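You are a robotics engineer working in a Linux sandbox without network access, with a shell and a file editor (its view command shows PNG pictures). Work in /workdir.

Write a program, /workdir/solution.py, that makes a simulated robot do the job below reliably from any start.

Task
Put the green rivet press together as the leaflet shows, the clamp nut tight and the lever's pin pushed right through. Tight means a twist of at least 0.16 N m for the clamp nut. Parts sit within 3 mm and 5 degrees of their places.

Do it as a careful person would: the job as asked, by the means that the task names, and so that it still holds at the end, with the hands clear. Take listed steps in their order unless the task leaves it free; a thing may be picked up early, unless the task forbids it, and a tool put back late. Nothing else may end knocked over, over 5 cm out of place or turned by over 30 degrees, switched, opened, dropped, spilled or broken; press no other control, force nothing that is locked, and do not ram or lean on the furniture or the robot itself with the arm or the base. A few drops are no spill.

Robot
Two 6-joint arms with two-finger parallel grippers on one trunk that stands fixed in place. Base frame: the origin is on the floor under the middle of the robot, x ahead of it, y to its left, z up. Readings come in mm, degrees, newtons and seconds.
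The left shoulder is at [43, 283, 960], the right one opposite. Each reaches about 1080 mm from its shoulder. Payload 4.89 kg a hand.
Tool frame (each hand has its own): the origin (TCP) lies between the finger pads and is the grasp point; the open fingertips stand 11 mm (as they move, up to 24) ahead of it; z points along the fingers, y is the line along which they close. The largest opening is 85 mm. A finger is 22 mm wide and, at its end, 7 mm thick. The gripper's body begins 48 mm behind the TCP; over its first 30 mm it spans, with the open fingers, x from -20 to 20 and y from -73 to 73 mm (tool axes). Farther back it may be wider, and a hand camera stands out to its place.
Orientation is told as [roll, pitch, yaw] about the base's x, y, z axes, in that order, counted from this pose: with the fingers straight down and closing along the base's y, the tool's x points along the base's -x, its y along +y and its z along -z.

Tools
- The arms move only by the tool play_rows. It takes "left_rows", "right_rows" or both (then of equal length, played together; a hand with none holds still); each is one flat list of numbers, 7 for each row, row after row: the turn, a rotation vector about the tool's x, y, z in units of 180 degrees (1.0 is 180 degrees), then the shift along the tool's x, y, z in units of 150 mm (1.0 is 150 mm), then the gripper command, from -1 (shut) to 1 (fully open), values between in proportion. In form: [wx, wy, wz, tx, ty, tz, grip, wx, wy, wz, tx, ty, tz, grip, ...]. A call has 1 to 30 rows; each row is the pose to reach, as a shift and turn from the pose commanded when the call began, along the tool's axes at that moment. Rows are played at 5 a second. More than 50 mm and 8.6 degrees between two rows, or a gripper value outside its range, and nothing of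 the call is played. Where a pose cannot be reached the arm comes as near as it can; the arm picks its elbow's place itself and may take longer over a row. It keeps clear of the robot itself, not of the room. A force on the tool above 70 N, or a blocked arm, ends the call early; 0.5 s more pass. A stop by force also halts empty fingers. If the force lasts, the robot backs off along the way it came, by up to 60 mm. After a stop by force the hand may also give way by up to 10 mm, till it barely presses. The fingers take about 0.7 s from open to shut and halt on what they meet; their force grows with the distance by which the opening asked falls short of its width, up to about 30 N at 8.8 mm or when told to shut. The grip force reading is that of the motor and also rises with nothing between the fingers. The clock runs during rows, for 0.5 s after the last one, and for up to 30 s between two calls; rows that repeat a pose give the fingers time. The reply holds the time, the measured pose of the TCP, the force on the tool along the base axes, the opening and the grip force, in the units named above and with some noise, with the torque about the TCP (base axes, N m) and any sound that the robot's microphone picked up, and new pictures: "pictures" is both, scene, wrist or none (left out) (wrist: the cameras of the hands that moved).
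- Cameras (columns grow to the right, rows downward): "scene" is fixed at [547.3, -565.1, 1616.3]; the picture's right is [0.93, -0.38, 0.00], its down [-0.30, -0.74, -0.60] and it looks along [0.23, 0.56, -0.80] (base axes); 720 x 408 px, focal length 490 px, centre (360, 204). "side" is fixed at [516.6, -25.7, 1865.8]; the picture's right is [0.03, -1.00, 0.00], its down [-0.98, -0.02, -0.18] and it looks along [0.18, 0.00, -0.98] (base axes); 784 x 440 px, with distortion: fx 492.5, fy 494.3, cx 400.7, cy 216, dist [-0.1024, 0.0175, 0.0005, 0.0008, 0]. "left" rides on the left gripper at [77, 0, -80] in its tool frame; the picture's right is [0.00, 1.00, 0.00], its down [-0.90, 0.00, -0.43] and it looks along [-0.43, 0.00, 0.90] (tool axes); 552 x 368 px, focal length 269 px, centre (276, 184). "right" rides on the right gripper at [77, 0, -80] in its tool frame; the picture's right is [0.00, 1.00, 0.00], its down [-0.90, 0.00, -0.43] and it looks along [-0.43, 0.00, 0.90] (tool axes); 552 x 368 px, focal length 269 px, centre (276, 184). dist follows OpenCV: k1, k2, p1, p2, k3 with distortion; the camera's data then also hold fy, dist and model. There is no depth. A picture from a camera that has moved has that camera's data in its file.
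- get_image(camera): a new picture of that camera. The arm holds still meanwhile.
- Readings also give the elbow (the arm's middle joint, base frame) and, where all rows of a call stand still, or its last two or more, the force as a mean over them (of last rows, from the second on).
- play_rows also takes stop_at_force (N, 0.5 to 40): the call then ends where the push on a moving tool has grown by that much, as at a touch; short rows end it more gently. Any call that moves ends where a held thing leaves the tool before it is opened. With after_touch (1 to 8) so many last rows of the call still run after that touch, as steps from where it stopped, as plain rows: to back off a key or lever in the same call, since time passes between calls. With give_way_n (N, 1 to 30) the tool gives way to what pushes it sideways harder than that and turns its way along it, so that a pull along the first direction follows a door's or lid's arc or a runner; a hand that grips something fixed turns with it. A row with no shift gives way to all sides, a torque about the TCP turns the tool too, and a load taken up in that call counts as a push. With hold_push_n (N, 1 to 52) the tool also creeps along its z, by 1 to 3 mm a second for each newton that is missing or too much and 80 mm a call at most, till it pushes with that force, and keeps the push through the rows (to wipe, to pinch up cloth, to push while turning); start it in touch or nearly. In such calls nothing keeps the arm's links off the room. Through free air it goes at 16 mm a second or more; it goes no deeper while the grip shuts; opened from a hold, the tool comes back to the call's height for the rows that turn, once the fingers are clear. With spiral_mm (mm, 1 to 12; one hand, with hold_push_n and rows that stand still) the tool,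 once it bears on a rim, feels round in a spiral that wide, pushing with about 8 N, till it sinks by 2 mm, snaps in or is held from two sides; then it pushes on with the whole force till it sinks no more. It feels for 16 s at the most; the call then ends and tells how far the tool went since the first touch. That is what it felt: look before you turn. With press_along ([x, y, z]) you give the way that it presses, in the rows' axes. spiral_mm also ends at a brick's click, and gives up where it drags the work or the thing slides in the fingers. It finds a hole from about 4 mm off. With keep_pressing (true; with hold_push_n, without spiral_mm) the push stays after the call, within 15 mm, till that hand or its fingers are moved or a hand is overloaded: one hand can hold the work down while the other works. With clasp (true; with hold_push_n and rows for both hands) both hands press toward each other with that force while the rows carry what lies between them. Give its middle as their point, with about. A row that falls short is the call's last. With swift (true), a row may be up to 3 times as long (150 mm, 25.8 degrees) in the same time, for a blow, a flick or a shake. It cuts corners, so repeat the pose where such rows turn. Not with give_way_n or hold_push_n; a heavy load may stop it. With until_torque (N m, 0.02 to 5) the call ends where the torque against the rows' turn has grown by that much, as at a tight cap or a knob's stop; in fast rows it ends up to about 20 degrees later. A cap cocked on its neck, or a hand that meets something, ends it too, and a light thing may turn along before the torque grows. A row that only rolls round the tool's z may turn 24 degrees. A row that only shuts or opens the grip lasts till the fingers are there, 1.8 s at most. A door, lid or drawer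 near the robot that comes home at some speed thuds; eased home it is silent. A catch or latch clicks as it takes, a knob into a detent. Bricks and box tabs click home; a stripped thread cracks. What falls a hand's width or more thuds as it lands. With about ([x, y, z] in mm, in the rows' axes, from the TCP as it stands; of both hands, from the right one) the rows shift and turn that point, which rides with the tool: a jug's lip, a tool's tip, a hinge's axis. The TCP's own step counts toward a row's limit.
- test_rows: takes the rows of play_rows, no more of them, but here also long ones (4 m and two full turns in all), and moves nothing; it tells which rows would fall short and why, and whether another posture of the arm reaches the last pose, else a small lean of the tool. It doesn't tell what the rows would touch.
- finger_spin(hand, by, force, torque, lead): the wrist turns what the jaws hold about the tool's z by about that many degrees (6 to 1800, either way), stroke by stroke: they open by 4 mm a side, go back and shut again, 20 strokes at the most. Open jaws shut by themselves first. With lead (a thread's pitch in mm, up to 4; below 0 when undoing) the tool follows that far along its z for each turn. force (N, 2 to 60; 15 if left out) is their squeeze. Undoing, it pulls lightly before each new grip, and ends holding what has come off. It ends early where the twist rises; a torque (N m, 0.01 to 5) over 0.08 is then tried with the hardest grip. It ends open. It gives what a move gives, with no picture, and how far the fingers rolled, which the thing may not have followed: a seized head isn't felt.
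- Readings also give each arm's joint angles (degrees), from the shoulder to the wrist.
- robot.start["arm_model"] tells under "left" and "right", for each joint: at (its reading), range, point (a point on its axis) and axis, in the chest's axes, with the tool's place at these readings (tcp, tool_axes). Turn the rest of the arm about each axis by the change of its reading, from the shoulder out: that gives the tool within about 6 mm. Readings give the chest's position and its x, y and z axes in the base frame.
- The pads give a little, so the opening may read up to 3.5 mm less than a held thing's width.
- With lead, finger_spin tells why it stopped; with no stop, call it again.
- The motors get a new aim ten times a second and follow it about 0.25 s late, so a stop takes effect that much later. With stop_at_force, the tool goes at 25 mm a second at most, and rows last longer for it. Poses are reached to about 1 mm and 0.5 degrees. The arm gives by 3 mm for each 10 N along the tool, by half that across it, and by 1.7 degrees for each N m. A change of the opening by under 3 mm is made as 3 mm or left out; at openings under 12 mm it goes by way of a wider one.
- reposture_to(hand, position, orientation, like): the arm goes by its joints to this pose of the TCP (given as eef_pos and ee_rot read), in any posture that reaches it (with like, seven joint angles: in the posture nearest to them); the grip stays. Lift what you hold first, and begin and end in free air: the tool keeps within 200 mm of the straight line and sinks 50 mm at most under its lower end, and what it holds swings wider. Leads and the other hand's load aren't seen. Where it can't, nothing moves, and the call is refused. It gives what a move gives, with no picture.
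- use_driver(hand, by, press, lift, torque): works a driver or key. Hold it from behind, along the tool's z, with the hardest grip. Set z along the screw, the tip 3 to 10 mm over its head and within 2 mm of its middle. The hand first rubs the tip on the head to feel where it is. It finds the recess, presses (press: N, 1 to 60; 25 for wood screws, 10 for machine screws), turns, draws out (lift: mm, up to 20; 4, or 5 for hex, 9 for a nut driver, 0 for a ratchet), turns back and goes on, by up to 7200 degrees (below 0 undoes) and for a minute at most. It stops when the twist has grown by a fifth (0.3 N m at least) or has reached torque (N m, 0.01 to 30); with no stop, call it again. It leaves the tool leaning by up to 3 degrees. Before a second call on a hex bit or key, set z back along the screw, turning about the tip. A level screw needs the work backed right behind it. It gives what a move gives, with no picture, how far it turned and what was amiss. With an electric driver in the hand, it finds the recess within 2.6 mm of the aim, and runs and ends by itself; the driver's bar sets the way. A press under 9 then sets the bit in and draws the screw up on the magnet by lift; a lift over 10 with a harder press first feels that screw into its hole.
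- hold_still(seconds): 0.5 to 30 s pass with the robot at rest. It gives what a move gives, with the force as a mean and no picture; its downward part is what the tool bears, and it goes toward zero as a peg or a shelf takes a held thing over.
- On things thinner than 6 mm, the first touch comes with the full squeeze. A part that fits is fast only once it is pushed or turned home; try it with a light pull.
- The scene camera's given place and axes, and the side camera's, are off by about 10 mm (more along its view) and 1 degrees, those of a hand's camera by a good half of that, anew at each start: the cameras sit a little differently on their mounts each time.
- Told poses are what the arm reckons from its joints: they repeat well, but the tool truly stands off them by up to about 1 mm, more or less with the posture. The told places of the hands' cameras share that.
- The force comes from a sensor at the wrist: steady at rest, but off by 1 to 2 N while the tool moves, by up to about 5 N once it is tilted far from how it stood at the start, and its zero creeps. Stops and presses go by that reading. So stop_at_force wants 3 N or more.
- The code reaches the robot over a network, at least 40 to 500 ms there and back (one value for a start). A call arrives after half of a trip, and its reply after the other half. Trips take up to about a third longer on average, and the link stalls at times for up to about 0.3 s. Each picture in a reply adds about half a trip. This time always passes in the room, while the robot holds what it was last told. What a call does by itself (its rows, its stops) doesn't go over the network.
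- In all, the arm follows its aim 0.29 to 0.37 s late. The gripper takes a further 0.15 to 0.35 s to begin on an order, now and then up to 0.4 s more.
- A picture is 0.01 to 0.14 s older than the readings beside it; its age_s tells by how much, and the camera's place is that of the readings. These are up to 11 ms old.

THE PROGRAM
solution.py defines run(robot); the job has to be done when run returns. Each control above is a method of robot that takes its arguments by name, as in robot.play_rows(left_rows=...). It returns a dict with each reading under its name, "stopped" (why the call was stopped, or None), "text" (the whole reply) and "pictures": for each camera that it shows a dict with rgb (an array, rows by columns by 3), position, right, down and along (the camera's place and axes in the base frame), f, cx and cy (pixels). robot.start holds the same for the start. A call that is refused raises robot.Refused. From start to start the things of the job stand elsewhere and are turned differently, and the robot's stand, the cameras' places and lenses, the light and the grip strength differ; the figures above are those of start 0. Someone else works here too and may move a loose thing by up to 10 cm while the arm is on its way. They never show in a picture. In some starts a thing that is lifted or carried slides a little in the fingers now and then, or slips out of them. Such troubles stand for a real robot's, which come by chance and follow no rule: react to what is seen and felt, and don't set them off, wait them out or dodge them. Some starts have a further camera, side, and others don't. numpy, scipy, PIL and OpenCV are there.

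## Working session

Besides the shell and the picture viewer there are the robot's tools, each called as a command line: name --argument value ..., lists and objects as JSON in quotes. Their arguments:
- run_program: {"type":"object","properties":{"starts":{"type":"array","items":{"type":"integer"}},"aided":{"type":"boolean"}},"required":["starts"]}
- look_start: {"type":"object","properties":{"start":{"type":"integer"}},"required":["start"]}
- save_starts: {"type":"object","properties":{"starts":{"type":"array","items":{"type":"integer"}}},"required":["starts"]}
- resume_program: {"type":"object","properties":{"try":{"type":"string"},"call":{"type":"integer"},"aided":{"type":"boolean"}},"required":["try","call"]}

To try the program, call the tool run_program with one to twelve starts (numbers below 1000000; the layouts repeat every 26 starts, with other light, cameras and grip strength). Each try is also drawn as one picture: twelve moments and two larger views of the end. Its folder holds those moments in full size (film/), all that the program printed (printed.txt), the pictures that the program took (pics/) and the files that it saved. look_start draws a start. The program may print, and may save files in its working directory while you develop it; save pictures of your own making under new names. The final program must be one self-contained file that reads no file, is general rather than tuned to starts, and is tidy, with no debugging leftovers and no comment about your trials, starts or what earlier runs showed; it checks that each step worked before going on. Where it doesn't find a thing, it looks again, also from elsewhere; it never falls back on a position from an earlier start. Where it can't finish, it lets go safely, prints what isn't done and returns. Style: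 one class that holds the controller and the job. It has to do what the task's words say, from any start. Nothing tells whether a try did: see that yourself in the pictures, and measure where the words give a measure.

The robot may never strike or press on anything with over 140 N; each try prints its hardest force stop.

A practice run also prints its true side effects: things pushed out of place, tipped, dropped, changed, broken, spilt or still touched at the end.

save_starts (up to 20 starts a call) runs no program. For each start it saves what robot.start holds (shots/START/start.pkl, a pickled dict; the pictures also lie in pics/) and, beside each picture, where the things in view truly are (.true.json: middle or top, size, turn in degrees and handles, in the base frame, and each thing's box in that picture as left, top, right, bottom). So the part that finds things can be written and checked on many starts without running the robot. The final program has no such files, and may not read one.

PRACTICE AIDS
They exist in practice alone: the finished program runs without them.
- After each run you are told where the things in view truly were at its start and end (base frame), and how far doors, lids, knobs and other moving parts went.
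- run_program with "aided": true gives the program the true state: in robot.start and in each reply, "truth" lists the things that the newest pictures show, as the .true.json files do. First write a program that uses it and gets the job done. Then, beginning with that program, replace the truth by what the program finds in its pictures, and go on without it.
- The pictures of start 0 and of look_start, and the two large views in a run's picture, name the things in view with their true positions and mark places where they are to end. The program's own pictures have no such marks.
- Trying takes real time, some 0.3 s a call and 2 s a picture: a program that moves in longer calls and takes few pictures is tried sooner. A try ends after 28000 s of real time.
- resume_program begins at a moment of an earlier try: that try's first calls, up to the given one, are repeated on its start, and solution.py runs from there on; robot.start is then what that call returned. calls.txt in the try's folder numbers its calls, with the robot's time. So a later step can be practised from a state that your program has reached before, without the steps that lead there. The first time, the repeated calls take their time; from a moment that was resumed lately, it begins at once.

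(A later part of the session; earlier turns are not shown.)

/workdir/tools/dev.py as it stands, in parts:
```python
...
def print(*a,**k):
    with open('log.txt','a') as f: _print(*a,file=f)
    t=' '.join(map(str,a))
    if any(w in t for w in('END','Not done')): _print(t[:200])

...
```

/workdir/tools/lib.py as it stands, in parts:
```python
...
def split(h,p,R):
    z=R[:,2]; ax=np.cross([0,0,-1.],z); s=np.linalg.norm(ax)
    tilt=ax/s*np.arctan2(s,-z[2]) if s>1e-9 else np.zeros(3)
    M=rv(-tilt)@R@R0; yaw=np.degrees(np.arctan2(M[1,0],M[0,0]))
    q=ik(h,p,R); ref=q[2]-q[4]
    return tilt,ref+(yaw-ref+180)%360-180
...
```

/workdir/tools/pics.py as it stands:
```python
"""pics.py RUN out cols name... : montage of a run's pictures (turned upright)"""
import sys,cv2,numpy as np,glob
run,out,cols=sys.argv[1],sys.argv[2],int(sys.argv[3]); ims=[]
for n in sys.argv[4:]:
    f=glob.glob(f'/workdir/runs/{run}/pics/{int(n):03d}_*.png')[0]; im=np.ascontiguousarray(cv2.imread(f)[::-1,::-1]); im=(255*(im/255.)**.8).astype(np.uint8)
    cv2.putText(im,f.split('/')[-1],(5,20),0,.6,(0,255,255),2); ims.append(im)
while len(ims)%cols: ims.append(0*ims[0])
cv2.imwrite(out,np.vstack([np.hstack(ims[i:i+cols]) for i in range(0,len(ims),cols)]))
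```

run_program --starts '[67,68,69,70,71,72,73,78,79,80,81,86]' --aided false

```text
start 67: the program ran to its end; ended at 1318 s after 492 calls; force stops 0; side effects: none; picture: runs/051_start67/film.png
truly, at the start (base frame, mm): brass rivet die middle [880.0, -170.0, 793.0], turned -90.0 degrees; die guard middle [899.0, 342.0, 749.0], turned -82.0 degrees; column collar middle [924.0, 162.0, 770.0], turned 162.0 degrees; press head middle [709.0, 305.0, 786.0], turned 46.0 degrees; return spring middle [772.0, -288.0, 755.0], turned 69.0 degrees; press ram middle [932.0, -82.0, 787.0], turned 170.0 degrees; press lever middle [705.0, -210.0, 758.0], turned -90.0 degrees; pivot pin middle [779.0, -209.0, 748.0], turned -110.0 degrees; clamp nut middle [924.0, 249.0, 748.0], turned -171.0 degrees
truly, at the end (base frame, mm): brass rivet die middle [790.0, 0.0, 763.0], turned -135.0 degrees; die guard middle [791.0, 0.0, 769.0], turned -126.0 degrees; column collar middle [790.0, 99.0, 790.0], turned 134.0 degrees; press head middle [790.0, 61.0, 866.0], turned -90.0 degrees; return spring middle [790.0, -1.0, 864.0], turned 160.0 degrees; press ram middle [789.0, 0.0, 844.0], turned -145.0 degrees; press lever middle [790.0, -66.0, 898.0], turned -90.0 degrees; pivot pin middle [779.0, 36.0, 901.0], turned -89.0 degrees; clamp nut middle [790.0, 100.0, 858.0], turned 157.0 degrees
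The press is put together.

start 68: the program ran to its end; ended at 1235 s after 528 calls; force stops 0; side effects: none; picture: runs/051_start68/film.png
truly, at the start (base frame, mm): brass rivet die middle [880.0, -170.0, 793.0], turned -90.0 degrees; die guard middle [940.0, 253.0, 749.0], turned 136.0 degrees; column collar middle [748.0, 419.0, 770.0], turned 38.0 degrees; press head middle [703.0, 260.0, 786.0], turned -168.0 degrees; return spring middle [622.0, 60.0, 755.0], turned 2.0 degrees; press ram middle [684.0, -103.0, 787.0], turned 72.0 degrees; press lever middle [657.0, -288.0, 751.0], turned 110.0 degrees; pivot pin middle [826.0, -295.0, 748.0], turned -66.0 degrees; clamp nut middle [911.0, 132.0, 748.0], turned -118.0 degrees
truly, at the end (base frame, mm): brass rivet die middle [790.0, 0.0, 763.0], turned -135.0 degrees; die guard middle [789.0, 1.0, 769.0], turned 136.0 degrees; column collar middle [790.0, 100.0, 790.0], turned -52.0 degrees; press head middle [790.0, 61.0, 866.0], turned -90.0 degrees; return spring middle [790.0, 0.0, 864.0], turned 61.0 degrees; press ram middle [790.0, 0.0, 844.0], turned 118.0 degrees; press lever middle [790.0, -66.0, 898.0], turned -90.0 degrees; pivot pin middle [779.0, 36.0, 901.0], turned -90.0 degrees; clamp nut middle [790.0, 100.0, 858.0], turned -118.0 degrees
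The press is put together.

start 69: the program ran to its end; ended at 1450 s after 554 calls; force stops 0; side effects: none; picture: runs/051_start69/film.png
truly, at the start (base frame, mm): brass rivet die middle [880.0, -220.0, 793.0], turned -90.0 degrees; die guard middle [985.0, 295.0, 749.0], turned 48.0 degrees; column collar middle [662.0, -3.0, 770.0], turned 63.0 degrees; press head middle [794.0, 367.0, 786.0], turned -150.0 degrees; return spring middle [607.0, -154.0, 755.0], turned 78.0 degrees; press ram middle [725.0, 20.0, 787.0], turned 126.0 degrees; press lever middle [705.0, -260.0, 758.0], turned -90.0 degrees; pivot pin middle [790.0, -261.0, 748.0], turned -72.0 degrees; clamp nut middle [829.0, 191.0, 748.0], turned 57.0 degrees
truly, at the end (base frame, mm): brass rivet die middle [790.0, -50.0, 763.0], turned -45.0 degrees; die guard middle [789.0, -51.0, 769.0], turned 141.0 degrees; column collar middle [790.0, 50.0, 790.0], turned 106.0 degrees; press head middle [790.0, 11.0, 866.0], turned -90.0 degrees; return spring middle [790.0, -51.0, 864.0], turned 153.0 degrees; press ram middle [789.0, -50.0, 844.0], turned -145.0 degrees; press lever middle [790.0, -116.0, 898.0], turned -90.0 degrees; pivot pin middle [779.0, -14.0, 901.0], turned -90.0 degrees; clamp nut middle [790.0, 50.0, 858.0], turned 9.0 degrees
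The press is put together.

start 70: the program ran to its end; ended at 1294 s after 541 calls; force stops 0; side effects: none; picture: runs/051_start70/film.png
truly, at the start (base frame, mm): brass rivet die middle [880.0, -270.0, 793.0], turned -90.0 degrees; die guard middle [899.0, 104.0, 749.0], turned -8.0 degrees; column collar middle [709.0, -12.0, 770.0], turned 167.0 degrees; press head middle [689.0, 125.0, 786.0], turned 64.0 degrees; return spring middle [979.0, -320.0, 755.0], turned -73.0 degrees; press ram middle [904.0, -123.0, 787.0], turned -6.0 degrees; press lever middle [635.0, -249.0, 751.0], turned -108.0 degrees; pivot pin middle [764.0, -443.0, 748.0], turned -118.0 degrees; clamp nut middle [956.0, 287.0, 748.0], turned -91.0 degrees
truly, at the end (base frame, mm): brass rivet die middle [790.0, -100.0, 763.0], turned -45.0 degrees; die guard middle [791.0, -100.0, 769.0], turned 7.0 degrees; column collar middle [790.0, 0.0, 790.0], turned -148.0 degrees; press head middle [790.0, -39.0, 866.0], turned -90.0 degrees; return spring middle [791.0, -101.0, 864.0], turned 14.0 degrees; press ram middle [791.0, -100.0, 844.0], turned 38.0 degrees; press lever middle [789.0, -166.0, 897.0], turned -90.0 degrees; pivot pin middle [780.0, -64.0, 901.0], turned -90.0 degrees; clamp nut middle [790.0, 0.0, 858.0], turned -139.0 degrees
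The press is put together.

start 71: the program ran to its end; ended at 1280 s after 550 calls; force stops 0; side effects: none; picture: runs/051_start71/film.png
truly, at the start (base frame, mm): brass rivet die middle [930.0, -120.0, 793.0], turned -90.0 degrees; die guard middle [976.0, 493.0, 749.0], turned -165.0 degrees; column collar middle [868.0, -53.0, 770.0], turned 56.0 degrees; press head middle [979.0, 165.0, 786.0], turned 76.0 degrees; return spring middle [764.0, -12.0, 755.0], turned 92.0 degrees; press ram middle [691.0, 22.0, 787.0], turned -56.0 degrees; press lever middle [755.0, -160.0, 758.0], turned -90.0 degrees; pivot pin middle [938.0, -286.0, 748.0], turned -100.0 degrees; clamp nut middle [733.0, 268.0, 748.0], turned 153.0 degrees
truly, at the end (base frame, mm): brass rivet die middle [840.0, 50.0, 763.0], turned -59.0 degrees; die guard middle [841.0, 50.0, 769.0], turned -165.0 degrees; column collar middle [840.0, 150.0, 790.0], turned 11.0 degrees; press head middle [840.0, 110.0, 866.0], turned -90.0 degrees; return spring middle [841.0, 49.0, 864.0], turned 78.0 degrees; press ram middle [840.0, 50.0, 844.0], turned -132.0 degrees; press lever middle [840.0, -16.0, 897.0], turned -90.0 degrees; pivot pin middle [830.0, 86.0, 901.0], turned -90.0 degrees; clamp nut middle [840.0, 150.0, 858.0], turned 104.0 degrees
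The press is put together.

start 72: the program did not end by itself; ended at 3923 s after 742 calls; force stops 0; side effects: none; picture: runs/051_start72/film.png
truly, at the start (base frame, mm): brass rivet die middle [930.0, -170.0, 793.0], turned -90.0 degrees; die guard middle [924.0, 103.0, 749.0], turned -167.0 degrees; column collar middle [742.0, -17.0, 770.0], turned -169.0 degrees; press head middle [879.0, 480.0, 786.0], turned -43.0 degrees; return spring middle [729.0, 53.0, 755.0], turned -61.0 degrees; press ram middle [727.0, -73.0, 787.0], turned -109.0 degrees; press lever middle [772.0, -253.0, 751.0], turned -180.0 degrees; pivot pin middle [790.0, -351.0, 748.0], turned -82.0 degrees; clamp nut middle [856.0, 259.0, 748.0], turned -142.0 degrees
truly, at the end (base frame, mm): brass rivet die middle [930.0, -170.0, 793.0], turned -90.0 degrees; die guard middle [924.0, 103.0, 749.0], turned -167.0 degrees; column collar middle [742.0, -17.0, 770.0], turned -169.0 degrees; press head middle [879.0, 480.0, 786.0], turned -43.0 degrees; return spring middle [729.0, 53.0, 755.0], turned -61.0 degrees; press ram middle [727.0, -73.0, 787.0], turned -109.0 degrees; press lever middle [772.0, -253.0, 751.0], turned -180.0 degrees; pivot pin middle [790.0, -351.0, 748.0], turned -82.0 degrees; clamp nut middle [856.0, 259.0, 748.0], turned -142.0 degrees; leaflet middle [1068.0, 41.0, 873.0], turned -88.0 degrees
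finding the parts: the head is not to be seen
finding the parts: the head is not to be seen
finding the parts: the head is not to be seen
finding the parts: the head is not to be seen
finding the parts: the head is not to be seen
finding the parts: the nut is not to be seen
finding the parts: the nut is not to be seen
finding the parts: the nut is not to be seen
finding the parts: the nut is not to be seen

start 73: the program ran to its end; ended at 1579 s after 647 calls; force stops 0; side effects: none; picture: runs/051_start73/film.png
truly, at the start (base frame, mm): brass rivet die middle [880.0, -170.0, 793.0], turned -90.0 degrees; die guard middle [922.0, 246.0, 749.0], turned -109.0 degrees; column collar middle [950.0, 102.0, 770.0], turned 95.0 degrees; press head middle [658.0, 6.0, 786.0], turned -54.0 degrees; return spring middle [757.0, -358.0, 755.0], turned -60.0 degrees; press ram middle [785.0, -212.0, 787.0], turned 76.0 degrees; press lever middle [674.0, -239.0, 751.0], turned -74.0 degrees; pivot pin middle [888.0, -336.0, 748.0], turned -112.0 degrees; clamp nut middle [799.0, 268.0, 748.0], turned 166.0 degrees
truly, at the end (base frame, mm): brass rivet die middle [790.0, 0.0, 763.0], turned -90.0 degrees; die guard middle [790.0, -1.0, 769.0], turned -109.0 degrees; column collar middle [790.0, 100.0, 790.0], turned 64.0 degrees; press head middle [790.0, 60.0, 866.0], turned -90.0 degrees; return spring middle [791.0, -1.0, 864.0], turned -69.0 degrees; press ram middle [791.0, 0.0, 844.0], turned -175.0 degrees; press lever middle [790.0, -66.0, 898.0], turned -90.0 degrees; pivot pin middle [780.0, 36.0, 901.0], turned -89.0 degrees; clamp nut middle [790.0, 100.0, 858.0], turned 129.0 degrees
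spring: the right hand was stopped on its way
ram: the right hand was stopped on its way
lever: the lever has slipped out
The press is put together.

start 78: the program ran to its end; ended at 1435 s after 551 calls; force stops 0; side effects: none; picture: runs/051_start78/film.png
truly, at the start (base frame, mm): brass rivet die middle [880.0, -170.0, 793.0], turned -90.0 degrees; die guard middle [939.0, 460.0, 749.0], turned 9.0 degrees; column collar middle [800.0, 231.0, 770.0], turned -59.0 degrees; press head middle [663.0, 202.0, 786.0], turned 111.0 degrees; return spring middle [640.0, -183.0, 755.0], turned 106.0 degrees; press ram middle [892.0, 88.0, 787.0], turned -140.0 degrees; press lever middle [705.0, -210.0, 758.0], turned -90.0 degrees; pivot pin middle [894.0, -302.0, 748.0], turned -79.0 degrees; clamp nut middle [1026.0, 346.0, 748.0], turned 59.0 degrees
truly, at the end (base frame, mm): brass rivet die middle [790.0, 0.0, 763.0], turned -135.0 degrees; die guard middle [791.0, 1.0, 769.0], turned -6.0 degrees; column collar middle [790.0, 100.0, 790.0], turned -89.0 degrees; press head middle [790.0, 61.0, 866.0], turned -90.0 degrees; return spring middle [790.0, 0.0, 864.0], turned -164.0 degrees; press ram middle [790.0, 0.0, 844.0], turned 144.0 degrees; press lever middle [790.0, -67.0, 898.0], turned -90.0 degrees; pivot pin middle [779.0, 36.0, 901.0], turned -89.0 degrees; clamp nut middle [790.0, 100.0, 858.0], turned 41.0 degrees
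The press is put together.

start 79: the program ran to its end; ended at 1494 s after 631 calls; force stops 0; side effects: none; picture: runs/051_start79/film.png
truly, at the start (base frame, mm): brass rivet die middle [930.0, -220.0, 793.0], turned -90.0 degrees; die guard middle [762.0, 192.0, 749.0], turned -65.0 degrees; column collar middle [1058.0, 261.0, 770.0], turned 147.0 degrees; press head middle [992.0, 64.0, 786.0], turned 127.0 degrees; return spring middle [876.0, 168.0, 755.0], turned 89.0 degrees; press ram middle [818.0, -293.0, 787.0], turned -124.0 degrees; press lever middle [755.0, -260.0, 758.0], turned -90.0 degrees; pivot pin middle [989.0, -311.0, 748.0], turned -67.0 degrees; clamp nut middle [948.0, 332.0, 748.0], turned -11.0 degrees
truly, at the end (base frame, mm): brass rivet die middle [840.0, -50.0, 763.0], turned -91.0 degrees; die guard middle [840.0, -51.0, 769.0], turned -50.0 degrees; column collar middle [840.0, 50.0, 790.0], turned 88.0 degrees; press head middle [840.0, 10.0, 866.0], turned -90.0 degrees; return spring middle [840.0, -51.0, 864.0], turned 178.0 degrees; press ram middle [840.0, -50.0, 844.0], turned -49.0 degrees; press lever middle [839.0, -116.0, 898.0], turned -90.0 degrees; pivot pin middle [830.0, -14.0, 901.0], turned -90.0 degrees; clamp nut middle [840.0, 50.0, 858.0], turned -62.0 degrees
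The press is put together.

start 80: the program ran to its end; ended at 1447 s after 536 calls; force stops 0; side effects: none; picture: runs/051_start80/film.png
truly, at the start (base frame, mm): brass rivet die middle [880.0, -170.0, 793.0], turned -90.0 degrees; die guard middle [853.0, 369.0, 749.0], turned -112.0 degrees; column collar middle [672.0, 126.0, 770.0], turned -178.0 degrees; press head middle [714.0, 240.0, 786.0], turned -15.0 degrees; return spring middle [894.0, 134.0, 755.0], turned 82.0 degrees; press ram middle [947.0, -301.0, 787.0], turned 50.0 degrees; press lever middle [776.0, -88.0, 751.0], turned -177.0 degrees; pivot pin middle [865.0, -322.0, 748.0], turned -84.0 degrees; clamp nut middle [951.0, 277.0, 748.0], turned -48.0 degrees
truly, at the end (base frame, mm): brass rivet die middle [790.0, 0.0, 763.0], turned -135.0 degrees; die guard middle [790.0, 1.0, 769.0], turned -157.0 degrees; column collar middle [790.0, 100.0, 790.0], turned 122.0 degrees; press head middle [790.0, 60.0, 866.0], turned -90.0 degrees; return spring middle [789.0, 0.0, 864.0], turned -176.0 degrees; press ram middle [789.0, 0.0, 844.0], turned 110.0 degrees; press lever middle [789.0, -67.0, 897.0], turned -90.0 degrees; pivot pin middle [779.0, 35.0, 901.0], turned -89.0 degrees; clamp nut middle [790.0, 100.0, 858.0], turned -95.0 degrees
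The press is put together.

start 81: the program ran to its end; ended at 5091 s after 936 calls; force stops 0; side effects: none; picture: runs/051_start81/film.png
truly, at the start (base frame, mm): brass rivet die middle [880.0, -70.0, 793.0], turned -90.0 degrees; die guard middle [632.0, 390.0, 749.0], turned 24.0 degrees; column collar middle [918.0, 234.0, 770.0], turned -154.0 degrees; press head middle [843.0, 488.0, 786.0], turned 100.0 degrees; return spring middle [706.0, 30.0, 755.0], turned 87.0 degrees; press ram middle [715.0, 246.0, 787.0], turned -3.0 degrees; press lever middle [771.0, -125.0, 751.0], turned -79.0 degrees; pivot pin middle [864.0, -193.0, 748.0], turned -98.0 degrees; clamp nut middle [845.0, 299.0, 748.0], turned -113.0 degrees
truly, at the end (base frame, mm): brass rivet die middle [880.0, -70.0, 793.0], turned -90.0 degrees; die guard middle [632.0, 390.0, 749.0], turned 24.0 degrees; column collar middle [918.0, 234.0, 770.0], turned -154.0 degrees; press head middle [843.0, 488.0, 786.0], turned 100.0 degrees; return spring middle [706.0, 30.0, 755.0], turned 87.0 degrees; press ram middle [715.0, 246.0, 787.0], turned -3.0 degrees; press lever middle [771.0, -125.0, 751.0], turned -79.0 degrees; pivot pin middle [864.0, -193.0, 748.0], turned -98.0 degrees; clamp nut middle [845.0, 299.0, 748.0], turned -113.0 degrees
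finding the parts: the head is not to be seen
finding the parts: the head is not to be seen
finding the parts: the head is not to be seen
finding the parts: the head is not to be seen
finding the parts: the head is not to be seen
finding the parts: the head is not to be seen
finding the parts: the head is not to be seen
finding the parts: the head is not to be seen
finding the parts: the head is not to be seen
finding the parts: the head is not to be seen
finding the parts: the head is not to be seen
finding the parts: the head is not to be seen
finding the parts: the head is not to be seen
finding the parts: the head is not to be seen
finding the parts: the head is not to be seen
Not done: finding the parts, die, guard, collar, head, nut, tightening, spring, ram, lever, pin, straightening

start 86: the program ran to its end; ended at 1337 s after 531 calls; force stops 0; side effects: none; picture: runs/051_start86/film.png
truly, at the start (base frame, mm): brass rivet die middle [880.0, -70.0, 793.0], turned -90.0 degrees; die guard middle [756.0, 591.0, 749.0], turned 3.0 degrees; column collar middle [944.0, -17.0, 770.0], turned 163.0 degrees; press head middle [778.0, 465.0, 786.0], turned -163.0 degrees; return spring middle [931.0, 231.0, 755.0], turned -142.0 degrees; press ram middle [827.0, -1.0, 787.0], turned 177.0 degrees; press lever middle [651.0, 22.0, 751.0], turned 61.0 degrees; pivot pin middle [745.0, -248.0, 748.0], turned -93.0 degrees; clamp nut middle [894.0, 337.0, 748.0], turned 17.0 degrees
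truly, at the end (base frame, mm): brass rivet die middle [790.0, 100.0, 763.0], turned -90.0 degrees; die guard middle [790.0, 100.0, 769.0], turned -72.0 degrees; column collar middle [790.0, 200.0, 790.0], turned -167.0 degrees; press head middle [790.0, 160.0, 866.0], turned -90.0 degrees; return spring middle [790.0, 100.0, 864.0], turned -21.0 degrees; press ram middle [791.0, 100.0, 844.0], turned 117.0 degrees; press lever middle [789.0, 34.0, 897.0], turned -90.0 degrees; pivot pin middle [779.0, 136.0, 901.0], turned -89.0 degrees; clamp nut middle [790.0, 200.0, 858.0], turned -15.0 degrees
The press is put together.
```

```bash
cd /workdir && cp solution.py solution_051.py && cat runs/051_start72/printed.txt | tail -3; for r in 72 81; do python - $r <<'E'
import glob,os,sys
fs=sorted(glob.glob(f'/workdir/runs/051_start{sys.argv[1]}/pics/*.png'),key=lambda f:int(os.path.basename(f).split('_')[0]))
fs=[os.path.basename(f)[:-4] for f in fs if not os.path.basename(f).startswith('000')]
print(len(fs),fs[:32])
n=[f.split('_')[0] for f in fs]
os.system(f"python tools/pics.py 051_start{sys.argv[1]} /tmp/m{sys.argv[1]}.png 4 "+' '.join(n[:6]+n[14:20]))
E
done; free -g
```

```text
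finding the parts: the nut is not to be seen
finding the parts: the nut is not to be seen
finding the parts: the nut is not to be seen
167 ['006_left', '010_left', '014_left', '021_right', '026_right', '031_right', '035_right', '039_right', '043_right', '047_right', '052_right', '062_left', '066_left', '070_left', '074_left', '077_left', '085_right', '089_right', '093_right', '100_left', '104_left', '107_left', '114_right', '117_right', '122_right', '129_right', '133_right', '139_right', '145_right', '152_right', '157_right', '161_right']
211 ['006_left', '010_left', '014_left', '021_right', '025_right', '029_right', '033_right', '037_right', '041_right', '045_right', '049_right', '058_left', '062_left', '066_left', '070_left', '074_left', '080_right', '085_right', '090_right', '098_left', '104_left', '107_left', '115_right', '119_right', '122_right', '128_right', '132_right', '137_right', '142_right', '149_right', '153_right', '157_right']
               total        used        free      shared  buff/cache   available
Mem:               3           0           3           0           0           3
Swap:              0           0           0
```

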